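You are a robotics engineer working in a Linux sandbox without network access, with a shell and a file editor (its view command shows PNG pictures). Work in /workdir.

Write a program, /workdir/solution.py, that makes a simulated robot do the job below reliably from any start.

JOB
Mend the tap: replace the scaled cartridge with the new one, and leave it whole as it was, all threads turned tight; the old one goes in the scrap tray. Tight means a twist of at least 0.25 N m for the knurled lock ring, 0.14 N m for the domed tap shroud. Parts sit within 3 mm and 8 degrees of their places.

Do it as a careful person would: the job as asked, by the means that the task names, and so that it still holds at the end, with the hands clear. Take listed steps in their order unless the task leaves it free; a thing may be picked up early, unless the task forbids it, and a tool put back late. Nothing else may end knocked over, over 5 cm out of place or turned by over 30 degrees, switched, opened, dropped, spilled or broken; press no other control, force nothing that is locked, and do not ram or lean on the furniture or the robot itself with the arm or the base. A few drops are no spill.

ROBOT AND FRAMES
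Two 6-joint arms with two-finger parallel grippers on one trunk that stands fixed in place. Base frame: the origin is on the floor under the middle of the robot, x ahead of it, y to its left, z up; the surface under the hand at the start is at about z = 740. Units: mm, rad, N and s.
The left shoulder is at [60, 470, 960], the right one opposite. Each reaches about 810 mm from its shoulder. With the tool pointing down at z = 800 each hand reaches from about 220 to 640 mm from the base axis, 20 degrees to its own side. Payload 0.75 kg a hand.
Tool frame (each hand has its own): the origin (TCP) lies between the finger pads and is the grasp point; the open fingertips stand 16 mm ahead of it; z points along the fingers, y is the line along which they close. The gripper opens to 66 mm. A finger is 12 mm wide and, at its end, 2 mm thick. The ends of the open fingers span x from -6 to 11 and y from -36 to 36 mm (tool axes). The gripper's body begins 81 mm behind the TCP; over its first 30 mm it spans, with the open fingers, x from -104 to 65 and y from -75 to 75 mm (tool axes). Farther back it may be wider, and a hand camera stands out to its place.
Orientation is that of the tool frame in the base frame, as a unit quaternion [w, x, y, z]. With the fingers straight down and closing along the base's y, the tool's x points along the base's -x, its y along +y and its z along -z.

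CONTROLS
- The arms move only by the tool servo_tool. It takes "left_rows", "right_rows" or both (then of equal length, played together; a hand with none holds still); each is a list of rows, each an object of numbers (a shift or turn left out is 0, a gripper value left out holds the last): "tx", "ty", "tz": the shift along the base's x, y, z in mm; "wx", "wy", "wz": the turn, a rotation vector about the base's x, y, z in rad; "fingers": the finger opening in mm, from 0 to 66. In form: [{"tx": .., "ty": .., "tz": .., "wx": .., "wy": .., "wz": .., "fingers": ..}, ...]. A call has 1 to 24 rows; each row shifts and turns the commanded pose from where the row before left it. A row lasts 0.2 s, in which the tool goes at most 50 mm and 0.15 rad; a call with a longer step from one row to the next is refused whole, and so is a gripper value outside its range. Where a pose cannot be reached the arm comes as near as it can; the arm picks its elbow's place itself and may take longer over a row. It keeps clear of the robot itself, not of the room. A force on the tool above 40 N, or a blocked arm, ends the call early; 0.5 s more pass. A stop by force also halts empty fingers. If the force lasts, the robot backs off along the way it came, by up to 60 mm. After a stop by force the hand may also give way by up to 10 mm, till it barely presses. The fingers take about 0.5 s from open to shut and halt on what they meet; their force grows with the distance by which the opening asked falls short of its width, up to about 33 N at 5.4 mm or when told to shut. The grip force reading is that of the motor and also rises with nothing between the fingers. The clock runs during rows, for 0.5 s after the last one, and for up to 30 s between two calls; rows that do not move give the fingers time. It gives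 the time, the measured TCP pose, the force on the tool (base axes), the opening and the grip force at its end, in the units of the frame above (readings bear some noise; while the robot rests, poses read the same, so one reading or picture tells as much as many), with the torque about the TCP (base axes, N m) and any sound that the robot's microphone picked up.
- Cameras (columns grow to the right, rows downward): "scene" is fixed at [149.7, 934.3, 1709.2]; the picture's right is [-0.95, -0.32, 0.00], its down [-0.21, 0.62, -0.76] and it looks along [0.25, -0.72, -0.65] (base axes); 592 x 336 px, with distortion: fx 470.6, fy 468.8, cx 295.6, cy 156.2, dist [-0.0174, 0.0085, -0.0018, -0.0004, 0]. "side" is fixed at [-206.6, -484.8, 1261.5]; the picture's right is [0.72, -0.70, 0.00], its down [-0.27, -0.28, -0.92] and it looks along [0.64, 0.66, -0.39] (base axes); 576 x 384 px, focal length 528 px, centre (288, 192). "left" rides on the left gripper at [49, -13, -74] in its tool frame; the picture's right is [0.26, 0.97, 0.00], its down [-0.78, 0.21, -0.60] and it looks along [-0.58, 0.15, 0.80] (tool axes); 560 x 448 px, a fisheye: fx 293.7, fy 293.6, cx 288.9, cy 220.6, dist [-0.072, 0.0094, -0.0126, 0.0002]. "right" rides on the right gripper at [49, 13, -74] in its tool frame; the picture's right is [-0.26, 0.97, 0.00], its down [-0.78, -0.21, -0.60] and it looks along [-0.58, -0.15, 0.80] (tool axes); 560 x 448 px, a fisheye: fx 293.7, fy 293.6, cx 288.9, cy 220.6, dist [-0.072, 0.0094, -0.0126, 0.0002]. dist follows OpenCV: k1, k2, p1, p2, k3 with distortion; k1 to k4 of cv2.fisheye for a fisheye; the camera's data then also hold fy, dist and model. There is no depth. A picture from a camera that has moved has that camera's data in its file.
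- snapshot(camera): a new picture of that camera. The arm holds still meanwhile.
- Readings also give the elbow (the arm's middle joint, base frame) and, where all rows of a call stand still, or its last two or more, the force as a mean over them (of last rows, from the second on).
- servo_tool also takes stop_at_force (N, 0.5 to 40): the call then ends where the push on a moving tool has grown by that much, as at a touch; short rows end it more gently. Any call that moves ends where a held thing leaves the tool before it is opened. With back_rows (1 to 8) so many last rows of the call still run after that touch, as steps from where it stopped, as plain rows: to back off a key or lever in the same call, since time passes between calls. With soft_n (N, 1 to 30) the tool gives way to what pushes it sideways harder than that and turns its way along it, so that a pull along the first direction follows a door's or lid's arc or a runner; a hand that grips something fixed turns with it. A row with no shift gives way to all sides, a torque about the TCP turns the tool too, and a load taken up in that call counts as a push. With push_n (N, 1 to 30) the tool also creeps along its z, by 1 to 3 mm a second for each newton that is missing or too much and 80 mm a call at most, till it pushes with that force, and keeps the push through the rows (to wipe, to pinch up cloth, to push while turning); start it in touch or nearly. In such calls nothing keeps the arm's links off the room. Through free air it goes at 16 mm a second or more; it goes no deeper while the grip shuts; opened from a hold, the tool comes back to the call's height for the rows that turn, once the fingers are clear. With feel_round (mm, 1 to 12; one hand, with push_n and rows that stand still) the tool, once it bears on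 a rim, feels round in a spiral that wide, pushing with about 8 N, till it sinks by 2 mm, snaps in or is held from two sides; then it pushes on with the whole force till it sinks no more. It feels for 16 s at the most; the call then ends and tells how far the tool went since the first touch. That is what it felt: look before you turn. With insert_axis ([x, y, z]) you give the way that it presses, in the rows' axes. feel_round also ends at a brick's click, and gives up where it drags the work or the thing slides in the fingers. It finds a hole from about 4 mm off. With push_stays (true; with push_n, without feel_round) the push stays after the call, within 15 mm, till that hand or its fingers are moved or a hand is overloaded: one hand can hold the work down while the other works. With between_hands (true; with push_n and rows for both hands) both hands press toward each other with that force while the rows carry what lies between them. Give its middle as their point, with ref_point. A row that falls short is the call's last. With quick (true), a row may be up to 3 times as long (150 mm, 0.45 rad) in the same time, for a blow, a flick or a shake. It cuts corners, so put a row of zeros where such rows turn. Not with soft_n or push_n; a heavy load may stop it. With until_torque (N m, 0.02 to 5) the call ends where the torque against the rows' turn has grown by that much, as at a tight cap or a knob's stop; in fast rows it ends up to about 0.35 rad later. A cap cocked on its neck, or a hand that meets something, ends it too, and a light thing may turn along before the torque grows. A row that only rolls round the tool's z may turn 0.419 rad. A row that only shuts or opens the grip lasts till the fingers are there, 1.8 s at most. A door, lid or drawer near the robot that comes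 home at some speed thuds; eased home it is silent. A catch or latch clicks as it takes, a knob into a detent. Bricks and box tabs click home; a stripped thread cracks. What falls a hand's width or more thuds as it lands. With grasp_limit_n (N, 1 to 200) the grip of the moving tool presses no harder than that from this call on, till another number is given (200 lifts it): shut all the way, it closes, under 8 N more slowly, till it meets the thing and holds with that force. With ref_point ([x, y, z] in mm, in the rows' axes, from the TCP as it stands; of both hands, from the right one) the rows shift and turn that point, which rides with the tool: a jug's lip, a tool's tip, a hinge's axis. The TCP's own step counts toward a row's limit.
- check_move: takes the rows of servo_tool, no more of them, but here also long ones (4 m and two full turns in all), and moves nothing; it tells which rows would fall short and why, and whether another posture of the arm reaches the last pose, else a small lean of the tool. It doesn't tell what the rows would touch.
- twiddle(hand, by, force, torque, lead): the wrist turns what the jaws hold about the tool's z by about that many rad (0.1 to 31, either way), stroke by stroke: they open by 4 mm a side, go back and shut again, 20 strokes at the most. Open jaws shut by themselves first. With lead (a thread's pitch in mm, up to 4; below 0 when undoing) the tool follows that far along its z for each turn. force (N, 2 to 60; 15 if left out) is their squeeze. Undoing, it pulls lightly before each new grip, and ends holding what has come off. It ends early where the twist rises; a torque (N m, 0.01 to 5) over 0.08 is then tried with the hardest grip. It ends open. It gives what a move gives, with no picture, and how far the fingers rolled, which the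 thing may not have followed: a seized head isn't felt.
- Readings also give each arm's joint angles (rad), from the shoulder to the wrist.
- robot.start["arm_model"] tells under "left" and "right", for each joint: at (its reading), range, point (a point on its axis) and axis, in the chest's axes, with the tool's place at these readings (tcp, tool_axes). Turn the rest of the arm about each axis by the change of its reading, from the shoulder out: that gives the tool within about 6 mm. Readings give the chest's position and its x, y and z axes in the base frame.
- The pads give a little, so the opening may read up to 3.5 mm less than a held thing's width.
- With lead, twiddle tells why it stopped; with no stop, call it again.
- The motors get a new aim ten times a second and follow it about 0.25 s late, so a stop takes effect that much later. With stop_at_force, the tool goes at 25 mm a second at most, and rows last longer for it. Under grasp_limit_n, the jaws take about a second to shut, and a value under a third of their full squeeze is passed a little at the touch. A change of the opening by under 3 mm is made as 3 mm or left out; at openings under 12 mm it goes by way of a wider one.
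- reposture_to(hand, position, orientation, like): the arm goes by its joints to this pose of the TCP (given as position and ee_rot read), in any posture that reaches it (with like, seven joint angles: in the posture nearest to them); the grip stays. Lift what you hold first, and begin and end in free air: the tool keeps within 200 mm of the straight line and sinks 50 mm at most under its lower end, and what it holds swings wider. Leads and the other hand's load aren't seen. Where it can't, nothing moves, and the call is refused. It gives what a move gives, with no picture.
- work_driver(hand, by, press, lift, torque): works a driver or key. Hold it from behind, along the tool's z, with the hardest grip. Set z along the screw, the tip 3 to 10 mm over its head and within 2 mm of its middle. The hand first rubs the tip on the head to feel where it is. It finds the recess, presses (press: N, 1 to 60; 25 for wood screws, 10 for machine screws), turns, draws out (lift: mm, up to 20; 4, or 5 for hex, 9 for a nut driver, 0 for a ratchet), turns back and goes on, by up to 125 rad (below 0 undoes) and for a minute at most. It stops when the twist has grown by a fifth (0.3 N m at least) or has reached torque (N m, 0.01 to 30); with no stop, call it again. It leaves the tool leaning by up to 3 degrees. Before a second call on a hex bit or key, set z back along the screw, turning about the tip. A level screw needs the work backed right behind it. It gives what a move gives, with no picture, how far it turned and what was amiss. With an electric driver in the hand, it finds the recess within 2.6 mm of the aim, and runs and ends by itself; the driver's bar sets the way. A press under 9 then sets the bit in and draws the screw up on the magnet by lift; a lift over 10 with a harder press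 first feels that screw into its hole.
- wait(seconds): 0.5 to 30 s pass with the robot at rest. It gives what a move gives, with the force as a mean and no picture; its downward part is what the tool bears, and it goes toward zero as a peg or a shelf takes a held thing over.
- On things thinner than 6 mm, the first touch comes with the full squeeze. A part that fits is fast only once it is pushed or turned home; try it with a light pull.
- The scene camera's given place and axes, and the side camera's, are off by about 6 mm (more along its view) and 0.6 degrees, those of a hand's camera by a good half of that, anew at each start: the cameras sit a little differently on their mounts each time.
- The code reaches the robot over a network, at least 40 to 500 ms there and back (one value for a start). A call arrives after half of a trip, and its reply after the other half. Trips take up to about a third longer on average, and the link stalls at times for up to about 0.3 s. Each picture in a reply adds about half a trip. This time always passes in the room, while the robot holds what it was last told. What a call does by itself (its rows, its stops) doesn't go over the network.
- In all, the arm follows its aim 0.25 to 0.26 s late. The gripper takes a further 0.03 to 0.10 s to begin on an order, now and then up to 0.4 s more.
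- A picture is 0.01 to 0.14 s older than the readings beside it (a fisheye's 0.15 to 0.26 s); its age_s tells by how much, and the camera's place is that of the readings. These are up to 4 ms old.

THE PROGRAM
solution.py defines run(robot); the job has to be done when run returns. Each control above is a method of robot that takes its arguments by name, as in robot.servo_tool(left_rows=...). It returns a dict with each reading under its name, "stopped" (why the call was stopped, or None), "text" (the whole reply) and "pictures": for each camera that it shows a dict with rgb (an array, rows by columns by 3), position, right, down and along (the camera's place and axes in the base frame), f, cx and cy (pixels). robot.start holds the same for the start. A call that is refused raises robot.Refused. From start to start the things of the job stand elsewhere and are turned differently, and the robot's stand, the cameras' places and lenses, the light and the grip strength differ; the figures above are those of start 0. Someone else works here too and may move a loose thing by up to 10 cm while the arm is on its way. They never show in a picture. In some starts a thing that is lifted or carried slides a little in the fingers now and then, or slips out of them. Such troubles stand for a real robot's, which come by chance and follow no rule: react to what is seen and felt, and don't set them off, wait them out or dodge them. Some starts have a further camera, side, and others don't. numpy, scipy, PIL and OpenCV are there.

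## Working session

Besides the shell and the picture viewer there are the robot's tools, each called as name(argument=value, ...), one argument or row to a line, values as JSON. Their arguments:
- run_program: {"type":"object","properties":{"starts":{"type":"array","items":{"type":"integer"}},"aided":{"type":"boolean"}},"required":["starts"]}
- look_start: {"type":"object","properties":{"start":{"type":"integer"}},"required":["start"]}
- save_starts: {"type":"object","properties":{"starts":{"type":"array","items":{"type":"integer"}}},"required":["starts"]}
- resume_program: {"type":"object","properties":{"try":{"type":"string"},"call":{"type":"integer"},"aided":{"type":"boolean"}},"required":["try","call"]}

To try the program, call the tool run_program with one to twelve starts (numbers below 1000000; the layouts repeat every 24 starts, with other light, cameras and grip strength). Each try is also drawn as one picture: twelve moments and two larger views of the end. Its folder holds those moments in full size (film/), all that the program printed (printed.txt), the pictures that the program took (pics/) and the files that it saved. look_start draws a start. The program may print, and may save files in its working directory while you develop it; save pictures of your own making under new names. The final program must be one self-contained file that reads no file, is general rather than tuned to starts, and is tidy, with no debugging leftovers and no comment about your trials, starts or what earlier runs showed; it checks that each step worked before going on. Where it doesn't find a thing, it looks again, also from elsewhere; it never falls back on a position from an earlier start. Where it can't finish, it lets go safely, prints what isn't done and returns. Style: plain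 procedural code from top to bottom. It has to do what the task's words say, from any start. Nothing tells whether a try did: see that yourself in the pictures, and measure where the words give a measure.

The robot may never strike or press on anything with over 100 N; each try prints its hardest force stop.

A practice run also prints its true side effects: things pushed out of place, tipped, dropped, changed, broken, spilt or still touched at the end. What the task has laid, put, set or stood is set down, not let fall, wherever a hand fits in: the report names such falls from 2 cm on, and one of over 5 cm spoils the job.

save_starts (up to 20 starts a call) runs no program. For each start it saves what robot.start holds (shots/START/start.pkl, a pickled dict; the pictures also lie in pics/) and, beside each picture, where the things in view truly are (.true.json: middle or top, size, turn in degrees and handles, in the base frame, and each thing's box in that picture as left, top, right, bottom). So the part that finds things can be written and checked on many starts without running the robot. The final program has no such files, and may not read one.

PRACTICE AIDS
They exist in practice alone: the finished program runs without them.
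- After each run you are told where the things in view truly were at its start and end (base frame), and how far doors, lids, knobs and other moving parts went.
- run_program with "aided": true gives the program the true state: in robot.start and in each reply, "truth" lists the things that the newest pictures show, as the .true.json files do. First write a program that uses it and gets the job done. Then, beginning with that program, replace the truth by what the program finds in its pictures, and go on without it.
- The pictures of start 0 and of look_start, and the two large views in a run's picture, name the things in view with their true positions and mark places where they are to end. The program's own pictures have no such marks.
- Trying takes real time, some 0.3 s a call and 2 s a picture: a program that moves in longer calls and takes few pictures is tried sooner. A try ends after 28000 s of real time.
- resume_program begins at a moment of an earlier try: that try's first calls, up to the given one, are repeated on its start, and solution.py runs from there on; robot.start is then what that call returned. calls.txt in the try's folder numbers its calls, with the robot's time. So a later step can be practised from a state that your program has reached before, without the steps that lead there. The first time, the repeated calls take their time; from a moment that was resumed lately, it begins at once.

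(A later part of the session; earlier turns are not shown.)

```bash
cd /workdir; cat src/a_arm.py src/b_cam.py
```

```text
"""Mend the mixer tap: strip it, swap the cartridge, and build it up again.

Lengths are in mm and angles in rad. Poses are true ones: the program first
measures the errors of the arm and its camera against the pattern of the table.
"""
from itertools import combinations, product
from types import SimpleNamespace

import cv2
import numpy as np
from scipy.spatial.transform import Rotation

# ---------------------------------------------------------------- the robot
HANDS = ("left", "right")
SIDE = {"left": -1, "right": 1}
TABLE = 740.0
UP = np.array([0.0, 0.0, 1.0])
DOWN = np.diag([-1.0, 1.0, -1.0])
LINKS = np.array([[0, 0, 0], [59.55, 0, 300], [300, 0, 0], [0, 0, 0], [0, 0, 0], [199.8, 0, 0]])
JOINT_LOW = np.array([-3.0, -1.7, 0.42, -1.5, 0.3, -2.9])
JOINT_HIGH = np.array([3.0, 1.17, 3.0, 1.5, 2.05, 2.9])
DEAD_BAND = np.array([5.5, 15.0, 9.0, 1.5, 2.0, 5.0]) / 1000   # friction holds a joint this far from its aim
TIP = 16.0                                                     # fingertips ahead of the TCP
PAD_X = 3.0                                                    # middle of the pads, along the tool's x
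OPEN = 66.0

S = SimpleNamespace()   # all that is known in this run


class Trouble(Exception):
    """A step that could not be done."""


def turn(vector):
    return cv2.Rodrigues(np.asarray(vector, float))[0]


def turn_vector(matrix):
    return Rotation.from_matrix(matrix).as_rotvec()


def about_z(angle):
    return turn(UP * angle)


def wrap(angle, period=2 * np.pi):
    return (angle + period / 2) % period - period / 2


def at(xy, z):
    return np.array([xy[0], xy[1], z], float)


def heading(angle):
    return np.array([np.cos(angle), np.sin(angle), 0.0])


def bearing(vector):
    return np.arctan2(vector[1], vector[0])


def unit(vector):
    return vector / (np.linalg.norm(vector) + 1e-12)


def apart(a, b):
    return np.hypot(a[0] - b[0], a[1] - b[1])


# ---------------------------------------------------------------- kinematics
def forward(hand, q):
    """Tool position, tool axes and Jacobian of the ideal arm."""
    side = SIDE[hand]
    axes = np.array([[0, 0, side], [0, 1, 0], [0, 1, 0], [side, 0, 0], [0, 1, 0], [side, 0, 0]])
    p, R, points, directions = S.shoulder[hand], np.eye(3), [], []
    for axis, link, angle in zip(axes, LINKS, q - np.array([0, 0, np.pi / 2, 0, 0, 0])):
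        points.append(p)
        directions.append(R @ axis)
        R = R @ turn(axis * angle)
        p = p + R @ link
    jacobian = np.r_[np.cross(directions, p - np.array(points)).T, np.transpose(directions)]
    return p, R @ np.array([[0, 0, 1], [0, 1, 0], [-1, 0, 0]]), jacobian


def inverse(hand, p, R, q):
    """Joint angles of the ideal arm for a pose, near q."""
    q, weight = np.array(q, float), np.array([1, 1, 1, 200, 200, 200])
    for _ in range(60):
        here, axes, jacobian = forward(hand, q)
        error = np.r_[p - here, turn_vector(R @ axes.T)] * weight
        if np.linalg.norm(error) < 0.01:
            break
        jacobian = jacobian * weight[:, None]
        step = np.linalg.solve(jacobian.T @ jacobian + 20 * np.eye(6), jacobian.T @ error)
        q += step * min(1, 0.3 / (abs(step).max() + 1e-9))
        q[2] = max(q[2], 0.22)
    return q


def read_pose(hand):
    w, x, y, z = S.reading[hand + "_ee_rot"]
    return np.array(S.reading[hand + "_position"], float), Rotation.from_quat([x, y, z, w]).as_matrix()


def joints(hand):
    return inverse(hand, *read_pose(hand), np.delete(S.reading[hand + "_joint angles"], 2))


def true_pose(hand, q, errors):
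    """The errors: six joint offsets, the camera's shift and turn, the shoulder's shift and turn (mm, mrad)."""
    p, R, _ = forward(hand, q + errors[:6] / 1000)
    lean, shoulder = turn(errors[15:] / 1000), S.shoulder[hand]
    return shoulder + errors[12:15] + lean @ (p - shoulder), lean @ R


def tool(hand):
    return true_pose(hand, joints(hand), S.errors[hand])


def joints_for(hand, p, R, near):
    """The joint readings at which the tool truly has this pose."""
    errors, shoulder = S.errors[hand], S.shoulder[hand]
    lean, offsets = turn(errors[15:] / 1000).T, errors[:6] / 1000
    return inverse(hand, shoulder + lean @ (p - shoulder - errors[12:15]), lean @ R, near + offsets) - offsets


def outward(hand, xy):
    return bearing(at(xy, 0) - S.shoulder[hand])


def hand_axes(hand, xy, roll=0.0, lean=0.0):
    """Fingers down, rolled out of the plane of the arm and leaning away from the hand's camera."""
    return about_z(outward(hand, xy) + roll) @ turn([0, -lean, 0]) @ DOWN


def posture(hand, p, R):
    """The joint readings for a pose with the elbow up and the forearm unrolled."""
    side, out = SIDE[hand], outward(hand, p - 200 * R[:, 2])
    roll = wrap(np.arctan2(R[1, 1], R[0, 1]) - np.pi / 2 - out)
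    return joints_for(hand, p, R, np.array([side * out, 0.6, 1.1, 0, 1.3, -side * roll]))


def strain(hand, p, R):
    """How much a pose twists the wrist; infinite if it is out of reach."""
    if np.linalg.norm(p - 200 * R[:, 2] - S.shoulder[hand]) > 620:
        return np.inf
    q = posture(hand, p, R)
    if np.any(q < JOINT_LOW) or np.any(q > JOINT_HIGH) or np.linalg.norm(true_pose(hand, q, S.errors[hand])[0] - p) > 0.5:
        return np.inf
    return 0.1 * abs(q[5]) + 0.2 * abs(q[3])


# ---------------------------------------------------------------- motion
def servo(hand, rows, **options):
    for first in range(0, len(rows), 24):
        S.reading = S.robot.servo_tool(**{hand + "_rows": rows[first:first + 24]}, **options)
        if S.reading["stopped"]:
            S.aim[hand] = joints(hand)
            if "left the tool" in S.reading["stopped"]:
                raise Trouble("the part slipped out of the fingers")
            break
    return S.reading["stopped"]


def row(shift, spin=(0, 0, 0)):
    return dict(zip(("tx", "ty", "tz", "wx", "wy", "wz"), map(float, (*shift, *spin))))


def command(hand, q):
    """The pose that has to be commanded for the joints to be drawn to q in spite of their weight."""
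    radius = 306 * np.sin(q[1] + 0.196) + 300 * np.sin(q[1] + q[2])
    return forward(hand, q - np.array([0, 0.07 * (radius - 200), 0, 0, 14, 0]) / 1000)[:2]


def aim_along(hand, aims, rest=1, **options):
    """Lead the joints' aims through these angles. The arm follows them as far as friction and contact let it."""
    poses, rows = [command(hand, q) for q in [S.aim[hand], *aims]], []
    for (p0, R0), (p1, R1) in zip(poses, poses[1:]):
        shift, spin = p1 - p0, turn_vector(R1 @ R0.T)
        only_rolls = np.linalg.norm(shift) < 1e-6 and np.linalg.norm(np.cross(spin, R0[:, 2])) < 1e-6
        pieces = int(max(np.linalg.norm(shift) / 49, np.linalg.norm(spin) / (0.41 if only_rolls else 0.148))) + 1
        rows += [row(shift.round(5) / pieces, spin / pieces)] * pieces
    S.aim[hand] = aims[-1]
    return servo(hand, rows + [{}] * rest, **options)


def follow(hand, path, rest=1, free=True, **options):
    """Lead the joints along a path, a row for each point, taking up their dead bands as they reverse.

    In free air the place where the joints end tells anew where their aims lie.
    """
    q = first = joints(hand)
    slack, aims = np.clip(S.aim[hand] - q, -DEAD_BAND, DEAD_BAND), []
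    for ahead in path:
        moving = abs(ahead - q) * len(path) > 0.0004
        slack = np.where(moving, DEAD_BAND * np.sign(ahead - q), slack * 0.7 ** (1 / len(path)))
        if not aims and len(path) > 1:
            aims.append(q + slack)
        q = ahead
        aims.append(q + slack)
    stopped = aim_along(hand, aims, rest, **options)
    if free and stopped:
        raise Trouble("the %s arm was stopped on its way" % hand)
    if free:
        lag = np.clip(S.aim[hand] - joints(hand), -DEAD_BAND, DEAD_BAND)
        S.aim[hand] = joints(hand) + np.where(abs(q - first) > 0.06, slack, lag)
    return stopped


def way(hand, p, R, step):
    """Poses, so many mm apart at the most, on the straight way to a pose. They turn the way that the wrist allows."""
    q, (p0, R0) = joints(hand), tool(hand)
    roll = wrap(bearing(R[:, 1]) - bearing(R0[:, 1]))
    if abs(roll) > 1.0:
        goal = posture(hand, p, R)
        expected = SIDE[hand] * ((goal[0] - q[0]) - (goal[5] - q[5]))
        roll = expected + wrap(roll - expected)
    lean = turn_vector(R @ (about_z(roll) @ R0).T)
    count = int(max(np.linalg.norm(p - p0) / step, (abs(roll) + np.linalg.norm(lean)) / 0.135)) + 1
    return [(p0 + share * (p - p0), turn(share * lean) @ about_z(share * roll) @ R0) for share in np.arange(1, count + 1) / count]


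def trace(hand, poses, **options):
    path = [joints(hand)]
    for p, R in poses:
        path.append(joints_for(hand, p, R, path[-1]))
    return follow(hand, path[1:], **options)


def move(hand, p, R=None, step=35.0, **options):
    return trace(hand, way(hand, p, tool(hand)[1] if R is None else R, step), **options)


def trim(hand, p, R, point=np.zeros(3), across=0.6, along=1.0, angle=0.016, tries=10):
    """Close in on a pose in free air, above all with this point of the tool.

    The wrist, which sticks least, makes the finest steps.
    """
    weight = np.array([1, 1, 0.5, 30, 30, 30])
    for _ in range(tries):
        here, axes = tool(hand)
        error = np.r_[p + R @ point - here - axes @ point, turn_vector(R @ axes.T)]
        if np.hypot(*error[:2]) < across and abs(error[2]) < along and np.linalg.norm(error[3:]) < angle:
            return True
        q = joints(hand)
        jacobian = forward(hand, q)[2]
        jacobian[:3] += np.cross(jacobian[3:].T, axes @ point).T
        for used in ([3, 4, 5], [2, 3, 4, 5], [0, 2, 3, 4, 5], [0, 1, 2, 3, 4, 5]):
            step = np.zeros(6)
            step[used] = np.linalg.lstsq(jacobian[:, used] * weight[:, None], error * weight, rcond=0.004)[0]
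            left = error - jacobian @ step
            if abs(left[2]) < 0.7 * along and np.linalg.norm(left[3:]) < 0.7 * angle:
                break
        follow(hand, [q + 0.85 * step])
    return False


def spin(hand, angle, step=2.8, rest=1, **options):
    """Roll the wrist alone, anticlockwise as seen from above."""
    roll = np.array([0, 0, 0, 0, 0, -SIDE[hand] * angle])
    count = int(np.ceil(abs(angle) / step))
    return aim_along(hand, [S.aim[hand] + roll * (k + 1) / count for k in range(count)], rest, **options)


def relax(hand):
    """Stop pressing on whatever the hand or its load touches."""
    aim_along(hand, [joints(hand)], rest=2)


def set_fingers(hand, opening, **options):
    servo(hand, [{"fingers": float(np.clip(opening, 0, OPEN))}, {}], **options)
    return width_of(hand)


def width_of(hand):
    return S.reading[hand + "_grip_width"]


# ---------------------------------------------------------------- cameras
TABLE_COLOUR = np.float32([100, 145, 150])
CHART_ORIGIN = np.array([160, -380])     # the chart of the table's pattern has one pixel a mm
CHART_SIZE = (600, 980)
ERROR_SPREAD = np.r_[20, 15, 15, 50, 40, 50, [4] * 3, [7] * 3, 15, 15, 5, 8, 8, 1]


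def given_pose(picture):
    u, _, v = np.linalg.svd(np.array([picture["right"], picture["down"], picture["along"]], float).T)
    return np.array(picture["position"], float), u @ v


def camera_pose(hand, q, errors):
    p, R = true_pose(hand, q, errors)
    offset, axes = S.mount[hand]
    return p + R @ (offset + errors[6:9]), R @ turn(errors[9:12] / 1000) @ axes


def lens(picture, points):
    """Pixels of points that are given in the camera's axes."""
    x, y, z = np.moveaxis(np.asarray(points, float), -1, 0)
    k = picture.get("dist", np.zeros(5))
    if picture.get("model") == "fisheye":
        radius = np.hypot(x, y) + 1e-9
        angle = np.minimum(np.arctan2(radius, z), 1.3)
        scale = angle * np.polyval([k[3], k[2], k[1], k[0], 1], angle ** 2) / radius
    else:
        z = np.maximum(z, 1)
        scale = np.polyval([k[1], k[0], 1], np.minimum((x * x + y * y) / z ** 2, 2)) / z
    return np.stack([picture["f"] * x * scale + picture["cx"],
                     picture.get("fy", picture["f"]) * y * scale + picture["cy"]], -1)


def project(view, points):
    return lens(view.picture, (np.asarray(points, float) - view.p) @ view.R)


def sample(image, pixels, outside=0.0):
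    """Values of an image at a two-dimensional array of pixels."""
    pixels = pixels.astype(np.float32)
    return cv2.remap(image, pixels[..., 0], pixels[..., 1], cv2.INTER_LINEAR, borderValue=(outside,) * 3)


def blur(image, sigma):
    return cv2.GaussianBlur(image.astype(np.float32), (0, 0), sigma)


def make_view(picture, p, R):
    """A picture with its pose; the colours are scaled so that the table always looks the same."""
    rgb = picture["rgb"].astype(np.float32)
    pixels = blur(rgb, 2)[::3, ::3].reshape(-1, 3) + 1
    pixels = pixels[pixels.sum(1) > 0.6 * np.percentile(pixels.sum(1), 75)]
    pixels = pixels[abs(np.log(pixels[:, 2] / pixels[:, 1])) < 0.25]
    teal = np.log(pixels[:, 1] * pixels[:, 2] / pixels[:, 0] ** 2) / 2
    rgb *= TABLE_COLOUR / np.median(pixels[teal > np.percentile(teal, 90) - 0.15], 0)
    r, g, b = np.moveaxis(np.log((blur(rgb, 1.5) + 3) / (TABLE_COLOUR + 3)), -1, 0)
    other = (abs(r - (g + b) / 2) > 0.2) | (abs(b - g) > 0.1) | (g < -0.6) | (g > 0.4)
    _, labels, stats, _ = cv2.connectedComponentsWithStats(other.astype(np.uint8))
    bare = (~other | (stats[:, 4] < 80)[labels]).astype(np.float32)
    return SimpleNamespace(picture=picture, p=p, R=R, rgb=rgb, bare=bare, maps={})


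def snap(hand):
    picture = S.robot.snapshot(camera=hand)["pictures"][hand]
    p, R = given_pose(picture)
    if hand not in S.mount:
        tcp, axes = read_pose(hand)
        S.mount[hand] = ((p - tcp) @ axes, axes.T @ R)
    offset, axes = S.mount[hand]
    q = inverse(hand, p - R @ axes.T @ offset, R @ axes.T, joints(hand))
    view = make_view(picture, *camera_pose(hand, q, S.errors[hand]))
    view.hand, view.q, view.opening = hand, q, width_of(hand)
    return view


# ---------------------------------------------------------------- the table's pattern as a ruler
def table_pixels(view):
    """For each cell of the chart its pixel in the view, and how finely the view resolves it."""
    cells = np.stack(np.meshgrid(*(np.arange(0, n, 4) + 1.5 for n in CHART_SIZE), indexing="ij"), -1) + CHART_ORIGIN
    local = (np.dstack([cells, np.full(cells.shape[:2], TABLE)]) - view.p) @ view.R
    distance = np.linalg.norm(local, axis=2)
    grain = distance ** 2 / (view.p[2] - TABLE) / view.picture["f"]
    fineness = (local[..., 2] > 0.5 * distance) * (grain < 2.4) / (0.6 + grain ** 2)
    return (cv2.resize(a.astype(np.float32), CHART_SIZE[::-1]) for a in (lens(view.picture, local), fineness))


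def table_pattern(view):
    """The mottling of the bare table as seen from above, and a weight for each cell."""
    pixels, fineness = table_pixels(view)
    inner = cv2.erode(view.bare, np.ones((7, 7)), borderType=cv2.BORDER_CONSTANT, borderValue=0)
    mask = ((sample(inner, pixels) > 0.9) & (fineness > 0.05)).astype(np.float32)
    grey = sample(blur(np.log(view.rgb @ np.float32([0.5, 0.3, 0.2]) + 5), 0.5), pixels) * mask
    fine, broad = (blur(grey, sigma) / (blur(mask, sigma) + 1e-4) for sigma in (1.2, 5))
    return np.clip(fine - broad, -0.05, 0.08) * mask, fineness * mask


def match_patterns(first, second, reach, half=16, spacing=20):
    """Pairs of table points at which two patterns show the same patch."""
    shared = cv2.blur(((first[1] > 0) & (second[1] > 0)).astype(np.float32), (2 * half + 1,) * 2)
    wide, pairs = half + reach, []
    for i, j in np.argwhere(shared[wide:-wide:spacing, wide:-wide:spacing] > 0.93) * spacing + wide:
        score = cv2.matchTemplate(second[0][i - wide:i + wide + 1, j - wide:j + wide + 1],
                                  first[0][i - half:i + half + 1, j - half:j + half + 1], cv2.TM_CCOEFF_NORMED)
        a, b = np.unravel_index(score.argmax(), score.shape)
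        if score[a, b] < 0.5 or not (0 < a < 2 * reach and 0 < b < 2 * reach):
            continue
        shift = [k - reach + (s[2] - s[0]) / (2 * (2 * s[1] - s[0] - s[2]) + 1e-9)
                 for k, s in ((a, score[a - 1:a + 2, b]), (b, score[a, b - 1:b + 2]))]
        pairs.append([[i, j], [i + shift[0], j + shift[1]]])
    pairs = np.reshape(pairs, (-1, 2, 2)) + CHART_ORIGIN
    return np.dstack([pairs, np.full((len(pairs), 2), TABLE)])


def on_table(p, R, rays):
    rays = rays @ R.T
    return (p + rays * (TABLE - p[2]) / rays[:, 2:])[:, :2]


def robust_fit(misfit, prior, start, scales):
    """Least squares in which misfits beyond a scale, which shrinks from round to round, count little."""
    x = np.array(start, float)
    for scale in scales:
        r = np.r_[misfit(x), prior(x)]
        slopes = np.array([np.r_[misfit(x + step), prior(x + step)] - r for step in np.eye(len(x)) * 1e-3]).T * 1e3
        weight = 1 / (1 + (r / scale) ** 2)
        weight[len(r) - len(prior(x)):] = 1
        x -= np.linalg.solve(slopes.T @ (slopes * weight[:, None]) + 1e-9 * np.eye(len(x)), slopes.T @ (weight * r))
    return x


def tie_views(view, others, reach, count=4):
    """Lines of sight to the same table points, between a view and those that overlap it most."""
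    pattern = table_pattern(view)
    patterns = [table_pattern(other) for other in others]
    overlap = [((pattern[1] > 0) & (second[1] > 0)).sum() for second in patterns]
    ties = []
    for k in np.argsort(overlap)[::-1][:count]:
        pairs = match_patterns(pattern, patterns[k], reach, spacing=28)
        other = others[k]
        ties.append((view, other, (pairs[:, 0] - view.p) @ view.R, (pairs[:, 1] - other.p) @ other.R))
    return ties


def finger_edges(hand, views):
    """Lines of sight to the end edges of the open fingers, each with the side that it belongs to."""
    grey = blur(np.percentile([view.rgb.mean(2) for view in views], 60, axis=0), 0.8)
    offset, axes = S.mount[hand]
    errors, found = S.errors[hand], []
    offset, axes = offset + errors[6:9], turn(errors[9:12] / 1000) @ axes
    for side in (-1, 1):
        x, y = np.meshgrid(np.linspace(1.5, 5.5, 5), side * np.arange(29, 38, 0.05), indexing="ij")
        rays = (np.dstack([x, y, np.full(x.shape, TIP)]) - offset) @ axes
        profile = sample(grey, lens(views[0].picture, rays)).mean(0)
        fall = np.clip(profile[:-8] - profile[8:], 0, None)
        fall = np.clip(fall - 0.6 * fall.max(), 0, None)
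        found.append((side, rays[2, 4 + int(round(fall @ np.arange(len(fall)) / (fall.sum() + 1e-9)))]))
    return found


def tie_gaps(ties, poses):
    """How far apart tied lines of sight meet the table, if some views had these poses."""
    return np.concatenate([on_table(*poses.get(id(a), (a.p, a.R)), rays_a) - on_table(*poses.get(id(b), (b.p, b.R)), rays_b)
                           for a, b, rays_a, rays_b in ties]).ravel()


def fit_errors(hand, views, ties, edges, scales):
    """Find the arm's errors from the table points that its views share."""
    def misfit(errors):
        return tie_gaps(ties, {id(view): camera_pose(hand, view.q, errors) for view in views})

    def prior(errors):
        offset, axes = S.mount[hand][0] + errors[6:9], turn(errors[9:12] / 1000) @ S.mount[hand][1]
        gaps = [offset[1] + (axes @ ray)[1] * (TIP - offset[2]) / (axes @ ray)[2] - side * views[0].opening / 2
                for side, ray in edges]
        return np.r_[1.5 * errors / ERROR_SPREAD, 6 * np.array(gaps)]

    S.errors[hand] = robust_fit(misfit, prior, S.errors[hand], scales)
    for view in views:
        view.p, view.R = camera_pose(hand, view.q, S.errors[hand])


def survey(hand, poses):
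    """Take pictures from these poses and refine the arm's errors with each."""
    views = [view for view in S.views if view.hand == hand]
    for p, R in poses:
        move(hand, p, R, rest=3)
        view = snap(hand)
        S.ties[hand] += tie_views(view, views, 26)
        S.views.append(view)
        views.append(view)
        if S.ties[hand]:
            fit_errors(hand, views, S.ties[hand], [], (10, 5, 3, 1.5, 1))


def finish_survey(hand):
    """Match an arm's views closely with each other and with the other arm's, bring in its fingertips, and draw the chart."""
    views = [view for view in S.views if view.hand == hand]
    foreign = [view for view in S.views if view.hand != hand]
    for reach, far, scales in ((8, 45, (30, 15, 8, 4, 2, 1)), (4, 8, (2, 1, 0.5, 0.5))):
        own = [tie for view in views for tie in tie_views(view, [v for v in views if v is not view], reach)]
        shared = [tie for view in views for tie in tie_views(view, foreign, far, 2)]
        fit_errors(hand, views, own + shared, finger_edges(hand, views), scales)
    for ties in (own, shared) if foreign else (own,):
        agreeing = abs(tie_gaps(ties, {})) < 0.8
        if agreeing.sum() < max(100, 0.6 * len(agreeing)):
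            raise Trouble("the %s arm could not be measured against the table" % hand)
    for view in views:
        add_to_chart(view)


def add_to_chart(view):
    pattern, weight = table_pattern(view)
    total = S.chart[1] + weight
    S.chart = ((S.chart[0] * S.chart[1] + pattern * weight) / (total + 1e-9), total)


def look(hand):
    """A new picture from the hand, once it is still, with its pose refined against the chart."""
    servo(hand, [{}])
    view = snap(hand)
    pairs = match_patterns(table_pattern(view), S.chart, 7, spacing=14)
    view.drift = np.zeros(6)
    if len(pairs) >= 8:
        rays = (pairs[:, 0] - view.p) @ view.R
        view.drift = robust_fit(
            lambda x: (on_table(view.p + x[:3], turn(x[3:] / 1000) @ view.R, rays) - pairs[:, 1, :2]).ravel(),
            lambda x: x * [1, 1, 1, 0.3, 0.3, 0.3], np.zeros(6), (3, 1, 0.5, 0.5))
        view.p, view.R = view.p + view.drift[:3], turn(view.drift[3:] / 1000) @ view.R
    return view


def begin(robot):
    S.robot, S.reading = robot, robot.start
    chest = np.array(robot.start["chest position"], float).round()
    S.shoulder = {hand: chest + robot.start["arm_model"][hand]["point"][1] for hand in HANDS}
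    S.errors = {hand: np.zeros(18) for hand in HANDS}
    S.aim = {hand: joints(hand) for hand in HANDS}
    S.ties = {hand: [] for hand in HANDS}
    S.load = {hand: None for hand in HANDS}
    S.mount, S.views, S.working = {}, [], "left"
    S.chart = (np.zeros(CHART_SIZE, np.float32), np.zeros(CHART_SIZE, np.float32))
```

```bash
cd /workdir; cat src/bz_parts.py src/c_see.py src/c2_fit.py src/d_room.py
```

```text
# ---------------------------------------------------------------- the parts
def make_part(name, colour, profile, boxes=(), pitch=0.0, squeeze=200, tipping=0.3, least_edges=0.28, least_colour=0.25, **figures):
    """A part is a turned profile (radius, height) and some boxes (two corners each).

    Its frame has its origin in the middle of its underside; its x points to the lever's bar or the cartridge's lug.
    seat, entry: the height of its underside when it is home, and where it starts to fit closely on its way there.
    hold, width, squeeze: the height at which it is gripped, the opening there, and the force that it bears.
    tipping: from this tilt it still falls back onto its underside.
    """
    profile, boxes = np.array(profile, float), np.reshape(boxes, (-1, 2, 3)).astype(float)
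    section = cv2.fillPoly(np.zeros((400, 400), np.uint8), [np.int32(profile * 4 + 50)], 1)
    section[:, :50] = section[:, 50:51]
    hull = [circle(r, z, np.arange(0, 6.2, np.pi / 8)) for r, z in profile]
    hull += [[(x, y, z) for x in spaced(*box[:, 0], 12) for y in box[:, 1] for z in box[:, 2]] for box in boxes]
    hull = np.vstack(hull)
    return SimpleNamespace(name=name, colour=colour, profile=profile, boxes=boxes, pitch=pitch, squeeze=squeeze,
                           tipping=tipping, section=cv2.erode(section, np.ones((5, 5))), hull=hull,
                           least_edges=least_edges, least_colour=least_colour,
                           radius=profile[:, 0].max(), height=hull[:, 2].max(), **figures)


def spaced(start, end, spacing):
    count = int(np.linalg.norm(np.subtract(end, start)) / spacing) + 1
    return start + np.multiply.outer((np.arange(count) + 0.5) / count, np.subtract(end, start))


def circle(radius, height, angles):
    return np.stack(np.broadcast_arrays(radius * np.cos(angles), radius * np.sin(angles), height), -1)


CARTRIDGE = dict(profile=[(0, 0), (17.4, 0), (17.4, 36), (11.8, 36), (11.8, 57.5), (0, 57.5)],
                 seat=826, entry=856, hold=47, width=22.7, tipping=0.15)
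STEM, LUG = [(-5, -5, 57), (5, 5, 78)], [(16, -4, 20), (20.5, 4, 30)]
OLD = make_part("scaled cartridge", "brown", boxes=STEM, **CARTRIDGE)
NEW = make_part("new cartridge", "blue", boxes=STEM + LUG, **CARTRIDGE)
WASHER = make_part("thrust washer", "white", [(12.3, 0), (19.5, 0), (19.5, 6), (12.3, 6)],
                   seat=862, entry=884, hold=3, width=37.0, squeeze=15, tipping=0.7)
LOCK = make_part("lock ring", "brass", [(21, 0), (23.6, 0), (23.8, 27.7), (12.3, 27.7), (12.3, 20), (21, 20)],
                 seat=844.5, entry=868, hold=13, width=46.4, pitch=1.5)
LIMIT = make_part("hot limit ring", "red", [(12.4, 0), (16.9, 0), (16.9, 9), (12.4, 9)],
                  seat=872, entry=884, hold=4.5, width=32.4, squeeze=20, tipping=0.7)
SHROUD = make_part("shroud", "chrome", [(24.5, 0), (26.7, 0), (26.7, 35.3), (22.5, 44.3), (13.3, 47.2), (13.3, 34), (24.5, 34)],
                   seat=840, entry=872, hold=18, width=52.2, pitch=1.0)
LEVER = make_part("lever", "chrome", [(0, 0), (20, 0), (20, 21), (17.2, 25), (0, 25)], [(18, -6.5, 14), (92, 6.5, 22)],
                  seat=889, entry=904, hold=12, width=38.1, tipping=0.75)
STACK = [WASHER, LOCK, LIMIT, SHROUD, LEVER]      # what sits on the cartridge, from the bottom up
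PARTS = [OLD, NEW, *STACK]


def middle_of(part, p, R):
    return p + R[..., 2] * part.height / 2


def tilt_of(R):
    return np.arccos(np.clip(R[2, 2], -1, 1))


def inside(part, points):
    """Which of these points of a part's frame lie well within its material."""
    cell = np.clip(np.stack([points[..., 2], np.hypot(points[..., 0], points[..., 1])]) * 4 + 50.5, 0, 399).astype(int)
    within = part.section[cell[0], cell[1]] > 0
    for low, high in part.boxes:
        within |= np.all((points > low + 0.4) & (points < high - 0.4), -1)
    return within


def outline(part, eye, spacing=2.5):
    """What shows of a part from a point of its frame: edge points with their tangents, and surface points with their area."""
    edges, skin = [], []
    for (r0, z0), (r1, z1) in zip(part.profile, np.roll(part.profile, -1, 0)):
        if r0:
            angles = spaced(0, 2 * np.pi, spacing / r0)
            edges.append(np.c_[circle(r0, z0, angles), circle(1, 0, angles + np.pi / 2)])
        length = np.hypot(z1 - z0, r1 - r0)
        outwards, upwards = (z1 - z0) / length, (r0 - r1) / length
        grazing = (r0 + upwards / outwards * (z0 - eye[2])) / (np.hypot(*eye[:2]) + 1e-9) if outwards > 0 else 2
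        for angle in bearing(eye) + np.arccos(grazing) * np.array([-1, 1]) if abs(grazing) < 1 else ():
            line = spaced(circle(r0, z0, angle), circle(r1, z1, angle), spacing)
            edges.append(np.c_[line, np.tile(circle(r1 - r0, z1 - z0, angle) / length, (len(line), 1))])
        rings = spaced((r0, z0), (r1, z1), 2 * spacing)
        for r, z in rings[rings[:, 0] > 0]:
            angles = spaced(0, 2 * np.pi, 2 * spacing / r)
            area = length / len(rings) * 2 * np.pi * r / len(angles)
            skin.append(np.c_[circle(r, z, angles), area * circle(outwards, upwards, angles)])
    for box in part.boxes:
        for axis, along in enumerate(np.diag(box[1] - box[0])):
            for a, b in ((0, 0), (0, 1), (1, 0), (1, 1)):
                start = box[np.roll([0, a, b], axis), [0, 1, 2]]
                line = spaced(start, start + along, spacing)
                edges.append(np.c_[line, np.tile(np.eye(3)[axis], (len(line), 1))])
    if part is LEVER:
        line = spaced((22, 0, 18), (92, 0, 18), 2 * spacing)
        skin.append(np.c_[line, np.tile(20 * spacing * eye / np.linalg.norm(eye), (len(line), 1))])

    def seen(rows, first):
        rays = (eye - rows[:, :3]) / np.linalg.norm(eye - rows[:, :3], axis=1, keepdims=True)
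        steps = np.r_[0:4:0.7, 4:60:1.5]
        return ~inside(part, rows[:, None, :3] + steps[steps >= first, None] * rays[:, None]).any(1), rays

    edges, skin = np.vstack(edges), np.vstack(skin)
    shown, rays = seen(skin, 8 if part is LEVER else 0)
    area = (skin[:, 3:] * rays).sum(1)
    edges, shown = edges[seen(edges, 0)[0]], shown & (area > 0)
    return edges[:, :3], edges[:, 3:], skin[shown, :3], area[shown]


# ---------------------------------------------------------------- the tap's block and the tray
BLOCK_TOP = 768.0
BLOCK_HALF = np.array([54, 64])
SCREWS = np.array([[42, 52, 0], [42, -52, 0], [-42, 52, 0], [-42, -52, 0]])
TRAY_RIM, TRAY_FLOOR = 762.0, 744.0
TRAY_HALF = np.array([65, 55])


def ramp(value, low, high):
    return np.clip((value - low) / (high - low), 0, 1)


def likeness(view, colour):
    """For each pixel how much it looks like this colour."""
    if colour not in view.maps:
        r, g, b = np.moveaxis(np.log((blur(view.rgb, 0.8) + 8) / 153), -1, 0)
        warm, yellow = r - g, g - b
        grey = ramp(warm, -0.25, -0.17) * ramp(warm, 0.06, -0.02) * ramp(abs(yellow + 0.03), 0.14, 0.08)
        view.maps.update(
            red=ramp(warm, 0.3, 0.45) * ramp(yellow, 0.22, 0.14),
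            blue=ramp(yellow, -0.2, -0.35),
            brass=ramp(yellow, 0.08, 0.18) * ramp(yellow - 1.5 * warm, 0.2, 0.35),
            brown=ramp(yellow - 0.3 * warm, 0.03, 0.1) * ramp(warm, -0.15, -0.03) * ramp(yellow - 1.5 * warm, 0.45, 0.3),
            white=np.maximum(grey * ramp(g, 0.0, 0.2), ramp(r, 0.05, 0.15) * ramp(b, 0.15, 0.3)),
            chrome=np.maximum(grey * ramp(g, -1.0, -0.7), ramp(r, 0.0, 0.1) * ramp(b, 0.15, 0.3)))
    return view.maps[colour]


def plan(view, image, centre, z, half, grain):
    """An image of a view as seen from above on a level plane, with x along the rows and y along the columns."""
    steps = np.arange(-half, half + grain / 2, grain)
    points = np.stack(np.broadcast_arrays(centre[0] + steps[:, None], centre[1] + steps, z), -1)
    ahead = (points - view.p) @ view.R[:, 2] > 0.35 * np.linalg.norm(points - view.p, axis=2)
    return sample(image, project(view, points)) * ahead


def colour_plan(views, colour, centre, z, half, grain):
    """The share of the views of each cell of a plan in which it has this colour."""
    found = sum(plan(view, likeness(view, colour) * unhidden(view), centre, z, half, grain) for view in views)
    return found / np.maximum(sum(plan(view, unhidden(view), centre, z, half, grain) for view in views), 1)


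def peak(score, centre, grain):
    """Where a plan's score is highest, finer than its grain, and how high."""
    i, j = np.clip(np.unravel_index(score.argmax(), score.shape), 1, np.array(score.shape) - 2)
    fine = [np.clip((s[2] - s[0]) / (2 * (2 * s[1] - s[0] - s[2]) + 1e-9), -1, 1)
            for s in (score[i - 1:i + 2, j], score[i, j - 1:j + 2])]
    return np.asarray(centre[:2]) + (np.array([i, j]) + fine - (np.array(score.shape) - 1) / 2) * grain, score[i, j]


def ring_mean(image, inner, outer, grain):
    """For each cell of a plan the mean over a ring round it."""
    steps = np.arange(-int(outer / grain) - 1, int(outer / grain) + 2) * grain
    radius = np.hypot(steps[:, None], steps)
    kernel = np.clip(np.minimum(radius - inner if inner else outer, outer - radius) / grain + 0.5, 0, 1)
    return cv2.filter2D(image.astype(np.float32), -1, kernel / kernel.sum(), borderType=cv2.BORDER_CONSTANT)


def shifted(image, offset, grain):
    """A plan in which each cell holds what lies at this offset from it."""
    matrix = np.float32([[1, 0, -offset[1] / grain], [0, 1, -offset[0] / grain]])
    return cv2.warpAffine(image, matrix, image.shape[::-1])


def find_block(views):
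    """Roughly where the tap's wooden block stands, or None."""
    centre = (440, 100)
    xy, score = peak(ring_mean(colour_plan(views, "brown", centre, BLOCK_TOP, 279, 3), 25, 66, 3), centre, 3)
    return xy if score > 0.3 else None


def find_tap(views, near):
    """The tap's axis and its turn (but for a half turn), from the four screws of its block, or None."""
    def screw_marks(view, centre, half, grain):
        blue, wood = (plan(view, image, centre, BLOCK_TOP + 0.5, half, grain) for image in (view.rgb[..., 2], likeness(view, "brown")))
        pale = ring_mean(blue, 0, 3.5, grain) - ring_mean(blue, 4.5, 7, grain)
        return np.clip(pale / 80, 0, None) * (ring_mean(wood, 6, 8.5, grain) > 0.75)

    marks = sum(screw_marks(view, near, 110, 1) for view in views)
    tries = [(*peak(sum(np.sqrt(shifted(marks, about_z(yaw) @ screw, 1)) for screw in SCREWS), near, 1), yaw)
             for yaw in np.arange(-np.pi / 2, np.pi / 2, 0.03)]
    axis, _, yaw = max(tries, key=lambda found: found[1])
    seen, model = [], []
    for screw in SCREWS:
        expected = axis + (about_z(yaw) @ screw)[:2]
        for view in views:
            marks = screw_marks(view, expected, 13, 0.25)
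            place, score = peak(marks, expected, 0.25)
            if score > 0.5 and apart(place, expected) < 3 and cv2.erode(marks, np.ones((5, 5))).max() > 0.75 * score:
                seen.append(place)
                model.append(screw)
    if len({tuple(screw) for screw in model}) < 3:
        return None
    fit = robust_fit(lambda x: (x[:2] + (model @ about_z(x[2] / 1000).T)[:, :2] - seen).ravel(), lambda x: 0 * x,
                     [*axis, yaw * 1000], (1, 0.5, 0.3))
    return fit[:2], fit[2] / 1000


def find_tray(views):
    """The middle and the turn of the red tray, or None."""
    centre, half = np.array([450, 0]), 400
    red = (colour_plan(views, "red", centre, TRAY_RIM - 4, half, 2) > 0.5).astype(np.uint8)
    for contour in cv2.findContours(cv2.morphologyEx(red, cv2.MORPH_OPEN, np.ones((3, 3))), cv2.RETR_EXTERNAL, cv2.CHAIN_APPROX_SIMPLE)[0]:
        corners = cv2.boxPoints(cv2.minAreaRect(contour))[:, ::-1] * 2 + centre - half
        sides = sorted([corners[1] - corners[0], corners[2] - corners[1]], key=np.linalg.norm, reverse=True)
        if np.all(abs(np.linalg.norm(sides, axis=1) - 2 * TRAY_HALF) < 16):
            return corners.mean(0), bearing(sides[0])
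    return None


def floor_under(xy):
    """The height of the table, the block or the tray's floor."""
    for middle, yaw, half, top in ((S.axis, S.yaw, BLOCK_HALF, BLOCK_TOP), (S.tray, S.tray_yaw, TRAY_HALF, TRAY_FLOOR)):
        if np.all(abs((at(xy, 0) - at(middle, 0)) @ about_z(yaw))[:2] < half):
            return top
    return TABLE


# ---------------------------------------------------------------- fitting a part to pictures
def unhidden(view):
    """Where the fingers, which are dark and reach in from below, leave the picture free."""
    if "free" not in view.maps:
        dark = (blur(view.rgb, 1.5).max(2) < 78).astype(np.uint8)
        labels = cv2.connectedComponents(cv2.morphologyEx(dark, cv2.MORPH_OPEN, np.ones((21, 21))))[1]
        fingers = np.isin(labels, labels[-1][labels[-1] > 0]).astype(np.uint8)
        fingers = cv2.dilate(fingers, np.ones((31, 31))) & dark
        view.maps["free"] = 1 - cv2.dilate(fingers, np.ones((7, 7))).astype(np.float32)
    return view.maps["free"]


def edge_map(view, sigma):
    """For each pixel the strength of an edge and twice the angle of its normal, as a vector."""
    if sigma not in view.maps:
        level = blur(view.rgb / 150, sigma)
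        gx, gy = (cv2.Scharr(level, -1, *order, scale=sigma / 32) for order in ((1, 0), (0, 1)))
        strength = np.sqrt((gx ** 2 + gy ** 2).sum(2)) + 1e-6
        scale = strength * (cv2.dilate(strength, np.ones((2 * int(2 * sigma) + 1,) * 2)) + 0.025)
        view.maps[sigma] = np.dstack([(gx ** 2 - gy ** 2).sum(2), 2 * (gx * gy).sum(2)]) * (unhidden(view) / scale)[..., None]
    return view.maps[sigma]


def evidence(part, views, p, R, sigma):
    """For each of some similar poses the share of the part's edges that the views show, and the share of its colour."""
    p, R = np.reshape(p, (-1, 3)), np.reshape(R, (-1, 3, 3))
    middle, axes = p.mean(0), R[0]
    found, total = np.zeros((2, len(p))), np.full((2, 1), 1e-6)
    for view in views:
        points, tangents, skin, area = outline(part, (view.p - middle) @ axes, 2.0 if sigma < 1.5 else 4.0)
        ends = [project(view, middle + (points + side * tangents) @ axes.T) for side in (-0.5, 0.5)]
        du, dv = (ends[1] - ends[0]).T
        length = np.hypot(du, dv) + 1e-6
        edges = sample(edge_map(view, sigma), project(view, p[:, None] + points @ R.transpose(0, 2, 1)))
        colour = sample(likeness(view, part.colour) * unhidden(view), project(view, p[:, None] + skin @ R.transpose(0, 2, 1)))
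        found += edges[..., 0] @ ((dv * dv - du * du) / length) - edges[..., 1] @ (2 * du * dv / length), colour @ area
        total[0] += length @ sample(unhidden(view) * 0.7 + 0.3, ends[0][None], 0.3)[0]
        total[1] += area.sum()
    return found / total


def refine(part, views, p, R, spread, frame=np.eye(3), sigmas=(2, 2, 2, 1, 1, 1, 1, 1, 1, 1)):
    """The best pose near this one, and its shares. The spread gives shifts and turns about the part's middle, in a frame's axes."""
    chance = np.random.default_rng(0)
    mean, covariance = np.zeros(6), np.diag(np.square(spread))
    for sigma in sigmas:
        tries = np.vstack([mean, chance.multivariate_normal(mean, covariance, 250)])
        axes = Rotation.from_rotvec(tries[:, 3:] @ frame.T).as_matrix() @ R
        places = middle_of(part, p, R) + tries[:, :3] @ frame.T - axes[..., 2] * part.height / 2
        edges, colour = evidence(part, views, places, axes, sigma)
        score = edges + 0.1 * (sigma - 1) * colour - 0.005 * ((tries / (np.array(spread) + 1e-9)) ** 2).sum(1)
        best = tries[np.argsort(score)[-25:]]
        covariance = 0.25 * covariance + 0.75 * (best - mean).T @ (best - mean) / len(best)
        mean = best.mean(0)
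    return SimpleNamespace(p=places[0], R=axes[0], edges=edges[0], colour=colour[0], score=edges[0] + 0.25 * colour[0])


def best_fit(part, views, guesses, spread, frame=np.eye(3), keep=4):
    """The best pose from some guesses, each of which is a list of places with one set of axes."""
    rough = []
    for places, R in guesses:
        edges, colour = evidence(part, views, places, R, 3)
        rough.append((max(edges + 0.3 * colour), places[np.argmax(edges + 0.3 * colour)], R))
    rough.sort(key=lambda guess: -guess[0])
    return max((refine(part, views, p, R, spread, frame) for _, p, R in rough[:keep]), key=lambda fit: fit.score)


def grid(x, y, z, step=2.0):
    """Shifts by up to so much along three axes."""
    return np.stack(np.meshgrid(*(np.arange(-(reach // step), reach // step + 1) * step for reach in (x, y, z))), -1).reshape(-1, 3)


def stances(part):
    """Axes with which a part may come to rest, lying or leaning."""
    if part is LEVER:
        ways = [np.eye(3), turn([np.pi, 0, 0])] + [turn([0, 0.147, 0]) @ turn([side * np.pi / 2, 0, 0]) for side in (-1, 1)]
        return [about_z(yaw) @ way for way in ways for yaw in np.arange(0, 6.28, 0.13)]
    last = np.pi / 2 if part in (WASHER, LIMIT) else 2.0 if part in (OLD, NEW) else np.pi
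    return [about_z(yaw) @ turn([0, tilt, 0]) for tilt in np.arange(0, last + 0.01, np.pi / 8)
            for yaw in spaced(0, 2 * np.pi, 0.25 / (np.sin(tilt) + 0.01))]


def fit_resting(part, views, xy, reach):
    """How a part lies, if it rests anyhow near this point."""
    middles = at(xy, 0) + grid(reach, reach, 0, 3.0)
    middles[:, 2] = [floor_under(middle) for middle in middles]
    guesses = [(middles - at(R[:2, 2] * part.height / 2, (part.hull @ R[2]).min()), R) for R in stances(part)]
    return best_fit(part, views, guesses, [2, 2, 2, 0.12, 0.12, 0.15], keep=8)


# ---------------------------------------------------------------- room to move
SPOUT = 0.87          # the spout's bearing in the tap's frame
HOME = {"left": at((330, 400), 1040), "right": at((300, -300), 1040)}


def obstacles(without=None):
    """Upright posts that stand for the things round the arms: x, y, radius and top."""
    tap, tray = about_z(S.yaw)[:2, :2], about_z(S.tray_yaw)[:2, :2]
    posts = [(*S.axis, 28, 858)] + [(150, y, 55, 835) for y in range(-600, 601, 40)]
    posts += [(*S.axis + d * heading(S.yaw + SPOUT)[:2], 14, min(864, 814 + 0.36 * d)) for d in range(40, 200, 15)]
    posts += [(*S.axis + tap @ [x, y], 12, BLOCK_TOP) for x in np.linspace(-44, 44, 7) for y in np.linspace(-54, 54, 8)]
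    posts += [(*S.tray + tray @ [x, y], 7, TRAY_RIM) for x in range(-60, 61, 10) for y in range(-50, 51, 10)
              if abs(x) == 60 or abs(y) == 50]
    for part in PARTS:
        if part is not without and part.place not in ("hand", "lost"):
            posts += [(x, y, 3, z) for x, y, z in part.p + part.hull @ part.R.T]
    return np.array(posts)


def finger_tips(opening):
    return np.array([(PAD_X + x, y * opening / 2, TIP) for x in (-6, 6) for y in (-1, 1)])


def hand_points(opening):
    """Points on the fingers, the gripper's body, its camera and the wrist, in the tool's frame."""
    fingers = [(PAD_X + x * (6 + 0.2 * back), side * (opening / 2 + y * (3 + 0.42 * back)), TIP - back)
               for back in range(0, 100, 12) for side in (-1, 1) for x in (-1, 1) for y in (0, 1)]
    body = [(x, y, -81) for x in (-104, -70, -35, 0, 35, 65) for y in (-75, -37, 0, 37, 75)]
    camera = [(x, y, -60) for x in (40, 65) for y in (-25, 0, 25)]
    wrist = [circle(55, z, np.arange(8) * np.pi / 4) for z in (-130, -170, -210)]
    return np.vstack([fingers, body, camera, *wrist])


def room(points, posts):
    """The least distance from any of these points to the posts."""
    sideways = np.hypot(points[:, :1] - posts[:, 0], points[:, 1:2] - posts[:, 1]) - posts[:, 2]
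    above = points[:, 2:] - posts[:, 3]
    return np.where((sideways > 0) & (above > 0), np.hypot(sideways, above), np.maximum(sideways, above)).min()


def awkwardness(hand, p, R, points, posts):
    """What speaks against a pose at which the hand has these points; infinite if there is no room or no reach."""
    cost = strain(hand, p, R)
    if np.isfinite(cost):
        placed = p + points @ R.T
        space = min(room(placed, posts), 3 * (placed[points[:, 2] < -50, 2].min() - TABLE - 6))
        cost += 0.1 * max(0, 20 - space) + strain(hand, p + UP * 110, R) if space > 1.5 else np.inf
    return cost


def free_spot(hands, near, radius, without):
    """The place on the bare table, within easy reach of these hands, that lies nearest to a point and has this much room."""
    bare = cv2.morphologyEx((S.chart[1] > 0).astype(np.uint8), cv2.MORPH_CLOSE, np.ones((15, 15)))
    margin = cv2.distanceTransform(np.pad(bare, 1), cv2.DIST_L2, 5)[1:-1, 1:-1]
    posts = obstacles(without)
    tall = posts[posts[:, 3] > 820]
    spots = [xy for xy in np.argwhere(margin[::10, ::10] > 35) * 10 + CHART_ORIGIN
             if 270 < apart(xy, S.shoulder[hands[0]]) < 570 and apart(xy, S.shoulder[hands[-1]]) < 640]
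    for share in (1.0, 0.8, 0.6):
        for xy in sorted(spots, key=lambda xy: apart(xy, near)):
            if room(at(xy, TABLE)[None], posts) > share * radius and room(at(xy, TABLE)[None], tall) > share * 105:
                return at(xy, TABLE)
    raise Trouble("there is no free place on the table")


def parking_spot(part):
    return free_spot(["left"], *(((450, 560), 120) if part is LEVER else ((380, 300), 75)), part)


def staging_spot(part):
    """A free place that both hands reach."""
    return free_spot(HANDS, (350, 0), 100 if part is LEVER else 60, part)


def clear_height(hand, p, R, posts):
    """The least height of the TCP at which the hand and its load pass well over all that is near this pose."""
    points, part = hand_points(width_of(hand)) @ R.T, S.load[hand]
    if part is not None:
        points = np.vstack([points, (part.held[0] + part.hull @ part.held[1].T) @ R.T - UP * 12])
    near = np.hypot(p[0] + points[:, :1] - posts[:, 0], p[1] + points[:, 1:2] - posts[:, 1]) < posts[:, 2] + 25
    return (np.where(near, posts[:, 3], TABLE).max(1) - points[:, 2]).max() + 13


def travel(hand, p, R):
    """Go to a pose: straight up, across as high as the things on the way call for, and straight down."""
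    posts, poses = obstacles(), [tool(hand), *way(hand, p, R, 28)]
    heights = np.array([max(here[2], clear_height(hand, here, axes, posts)) for here, axes in poses])
    for first, last in combinations(range(len(poses)), 2):
        heights[first:last + 1] = np.maximum(heights[first:last + 1], np.linspace(heights[first], heights[last], last + 1 - first))
    if heights[0] > poses[0][0][2] + 2:
        move(hand, at(poses[0][0], heights[0]), step=25)
    trace(hand, [(at(here, z), axes) for (here, axes), z in zip(poses[1:], heights[1:])])
    if heights[-1] > p[2] + 2:
        move(hand, p, R, step=25)


def stow(hand):
    if apart(tool(hand)[0], HOME[hand]) > 20:
        move(hand, tool(hand)[0] + UP * max(0, 870 - tool(hand)[0][2]))
        travel(hand, HOME[hand], hand_axes(hand, HOME[hand]))


def use(hand):
    """Let one hand work, while the other waits out of its way."""
    if hand != S.working:
        stow(S.working)
        S.working = hand
```

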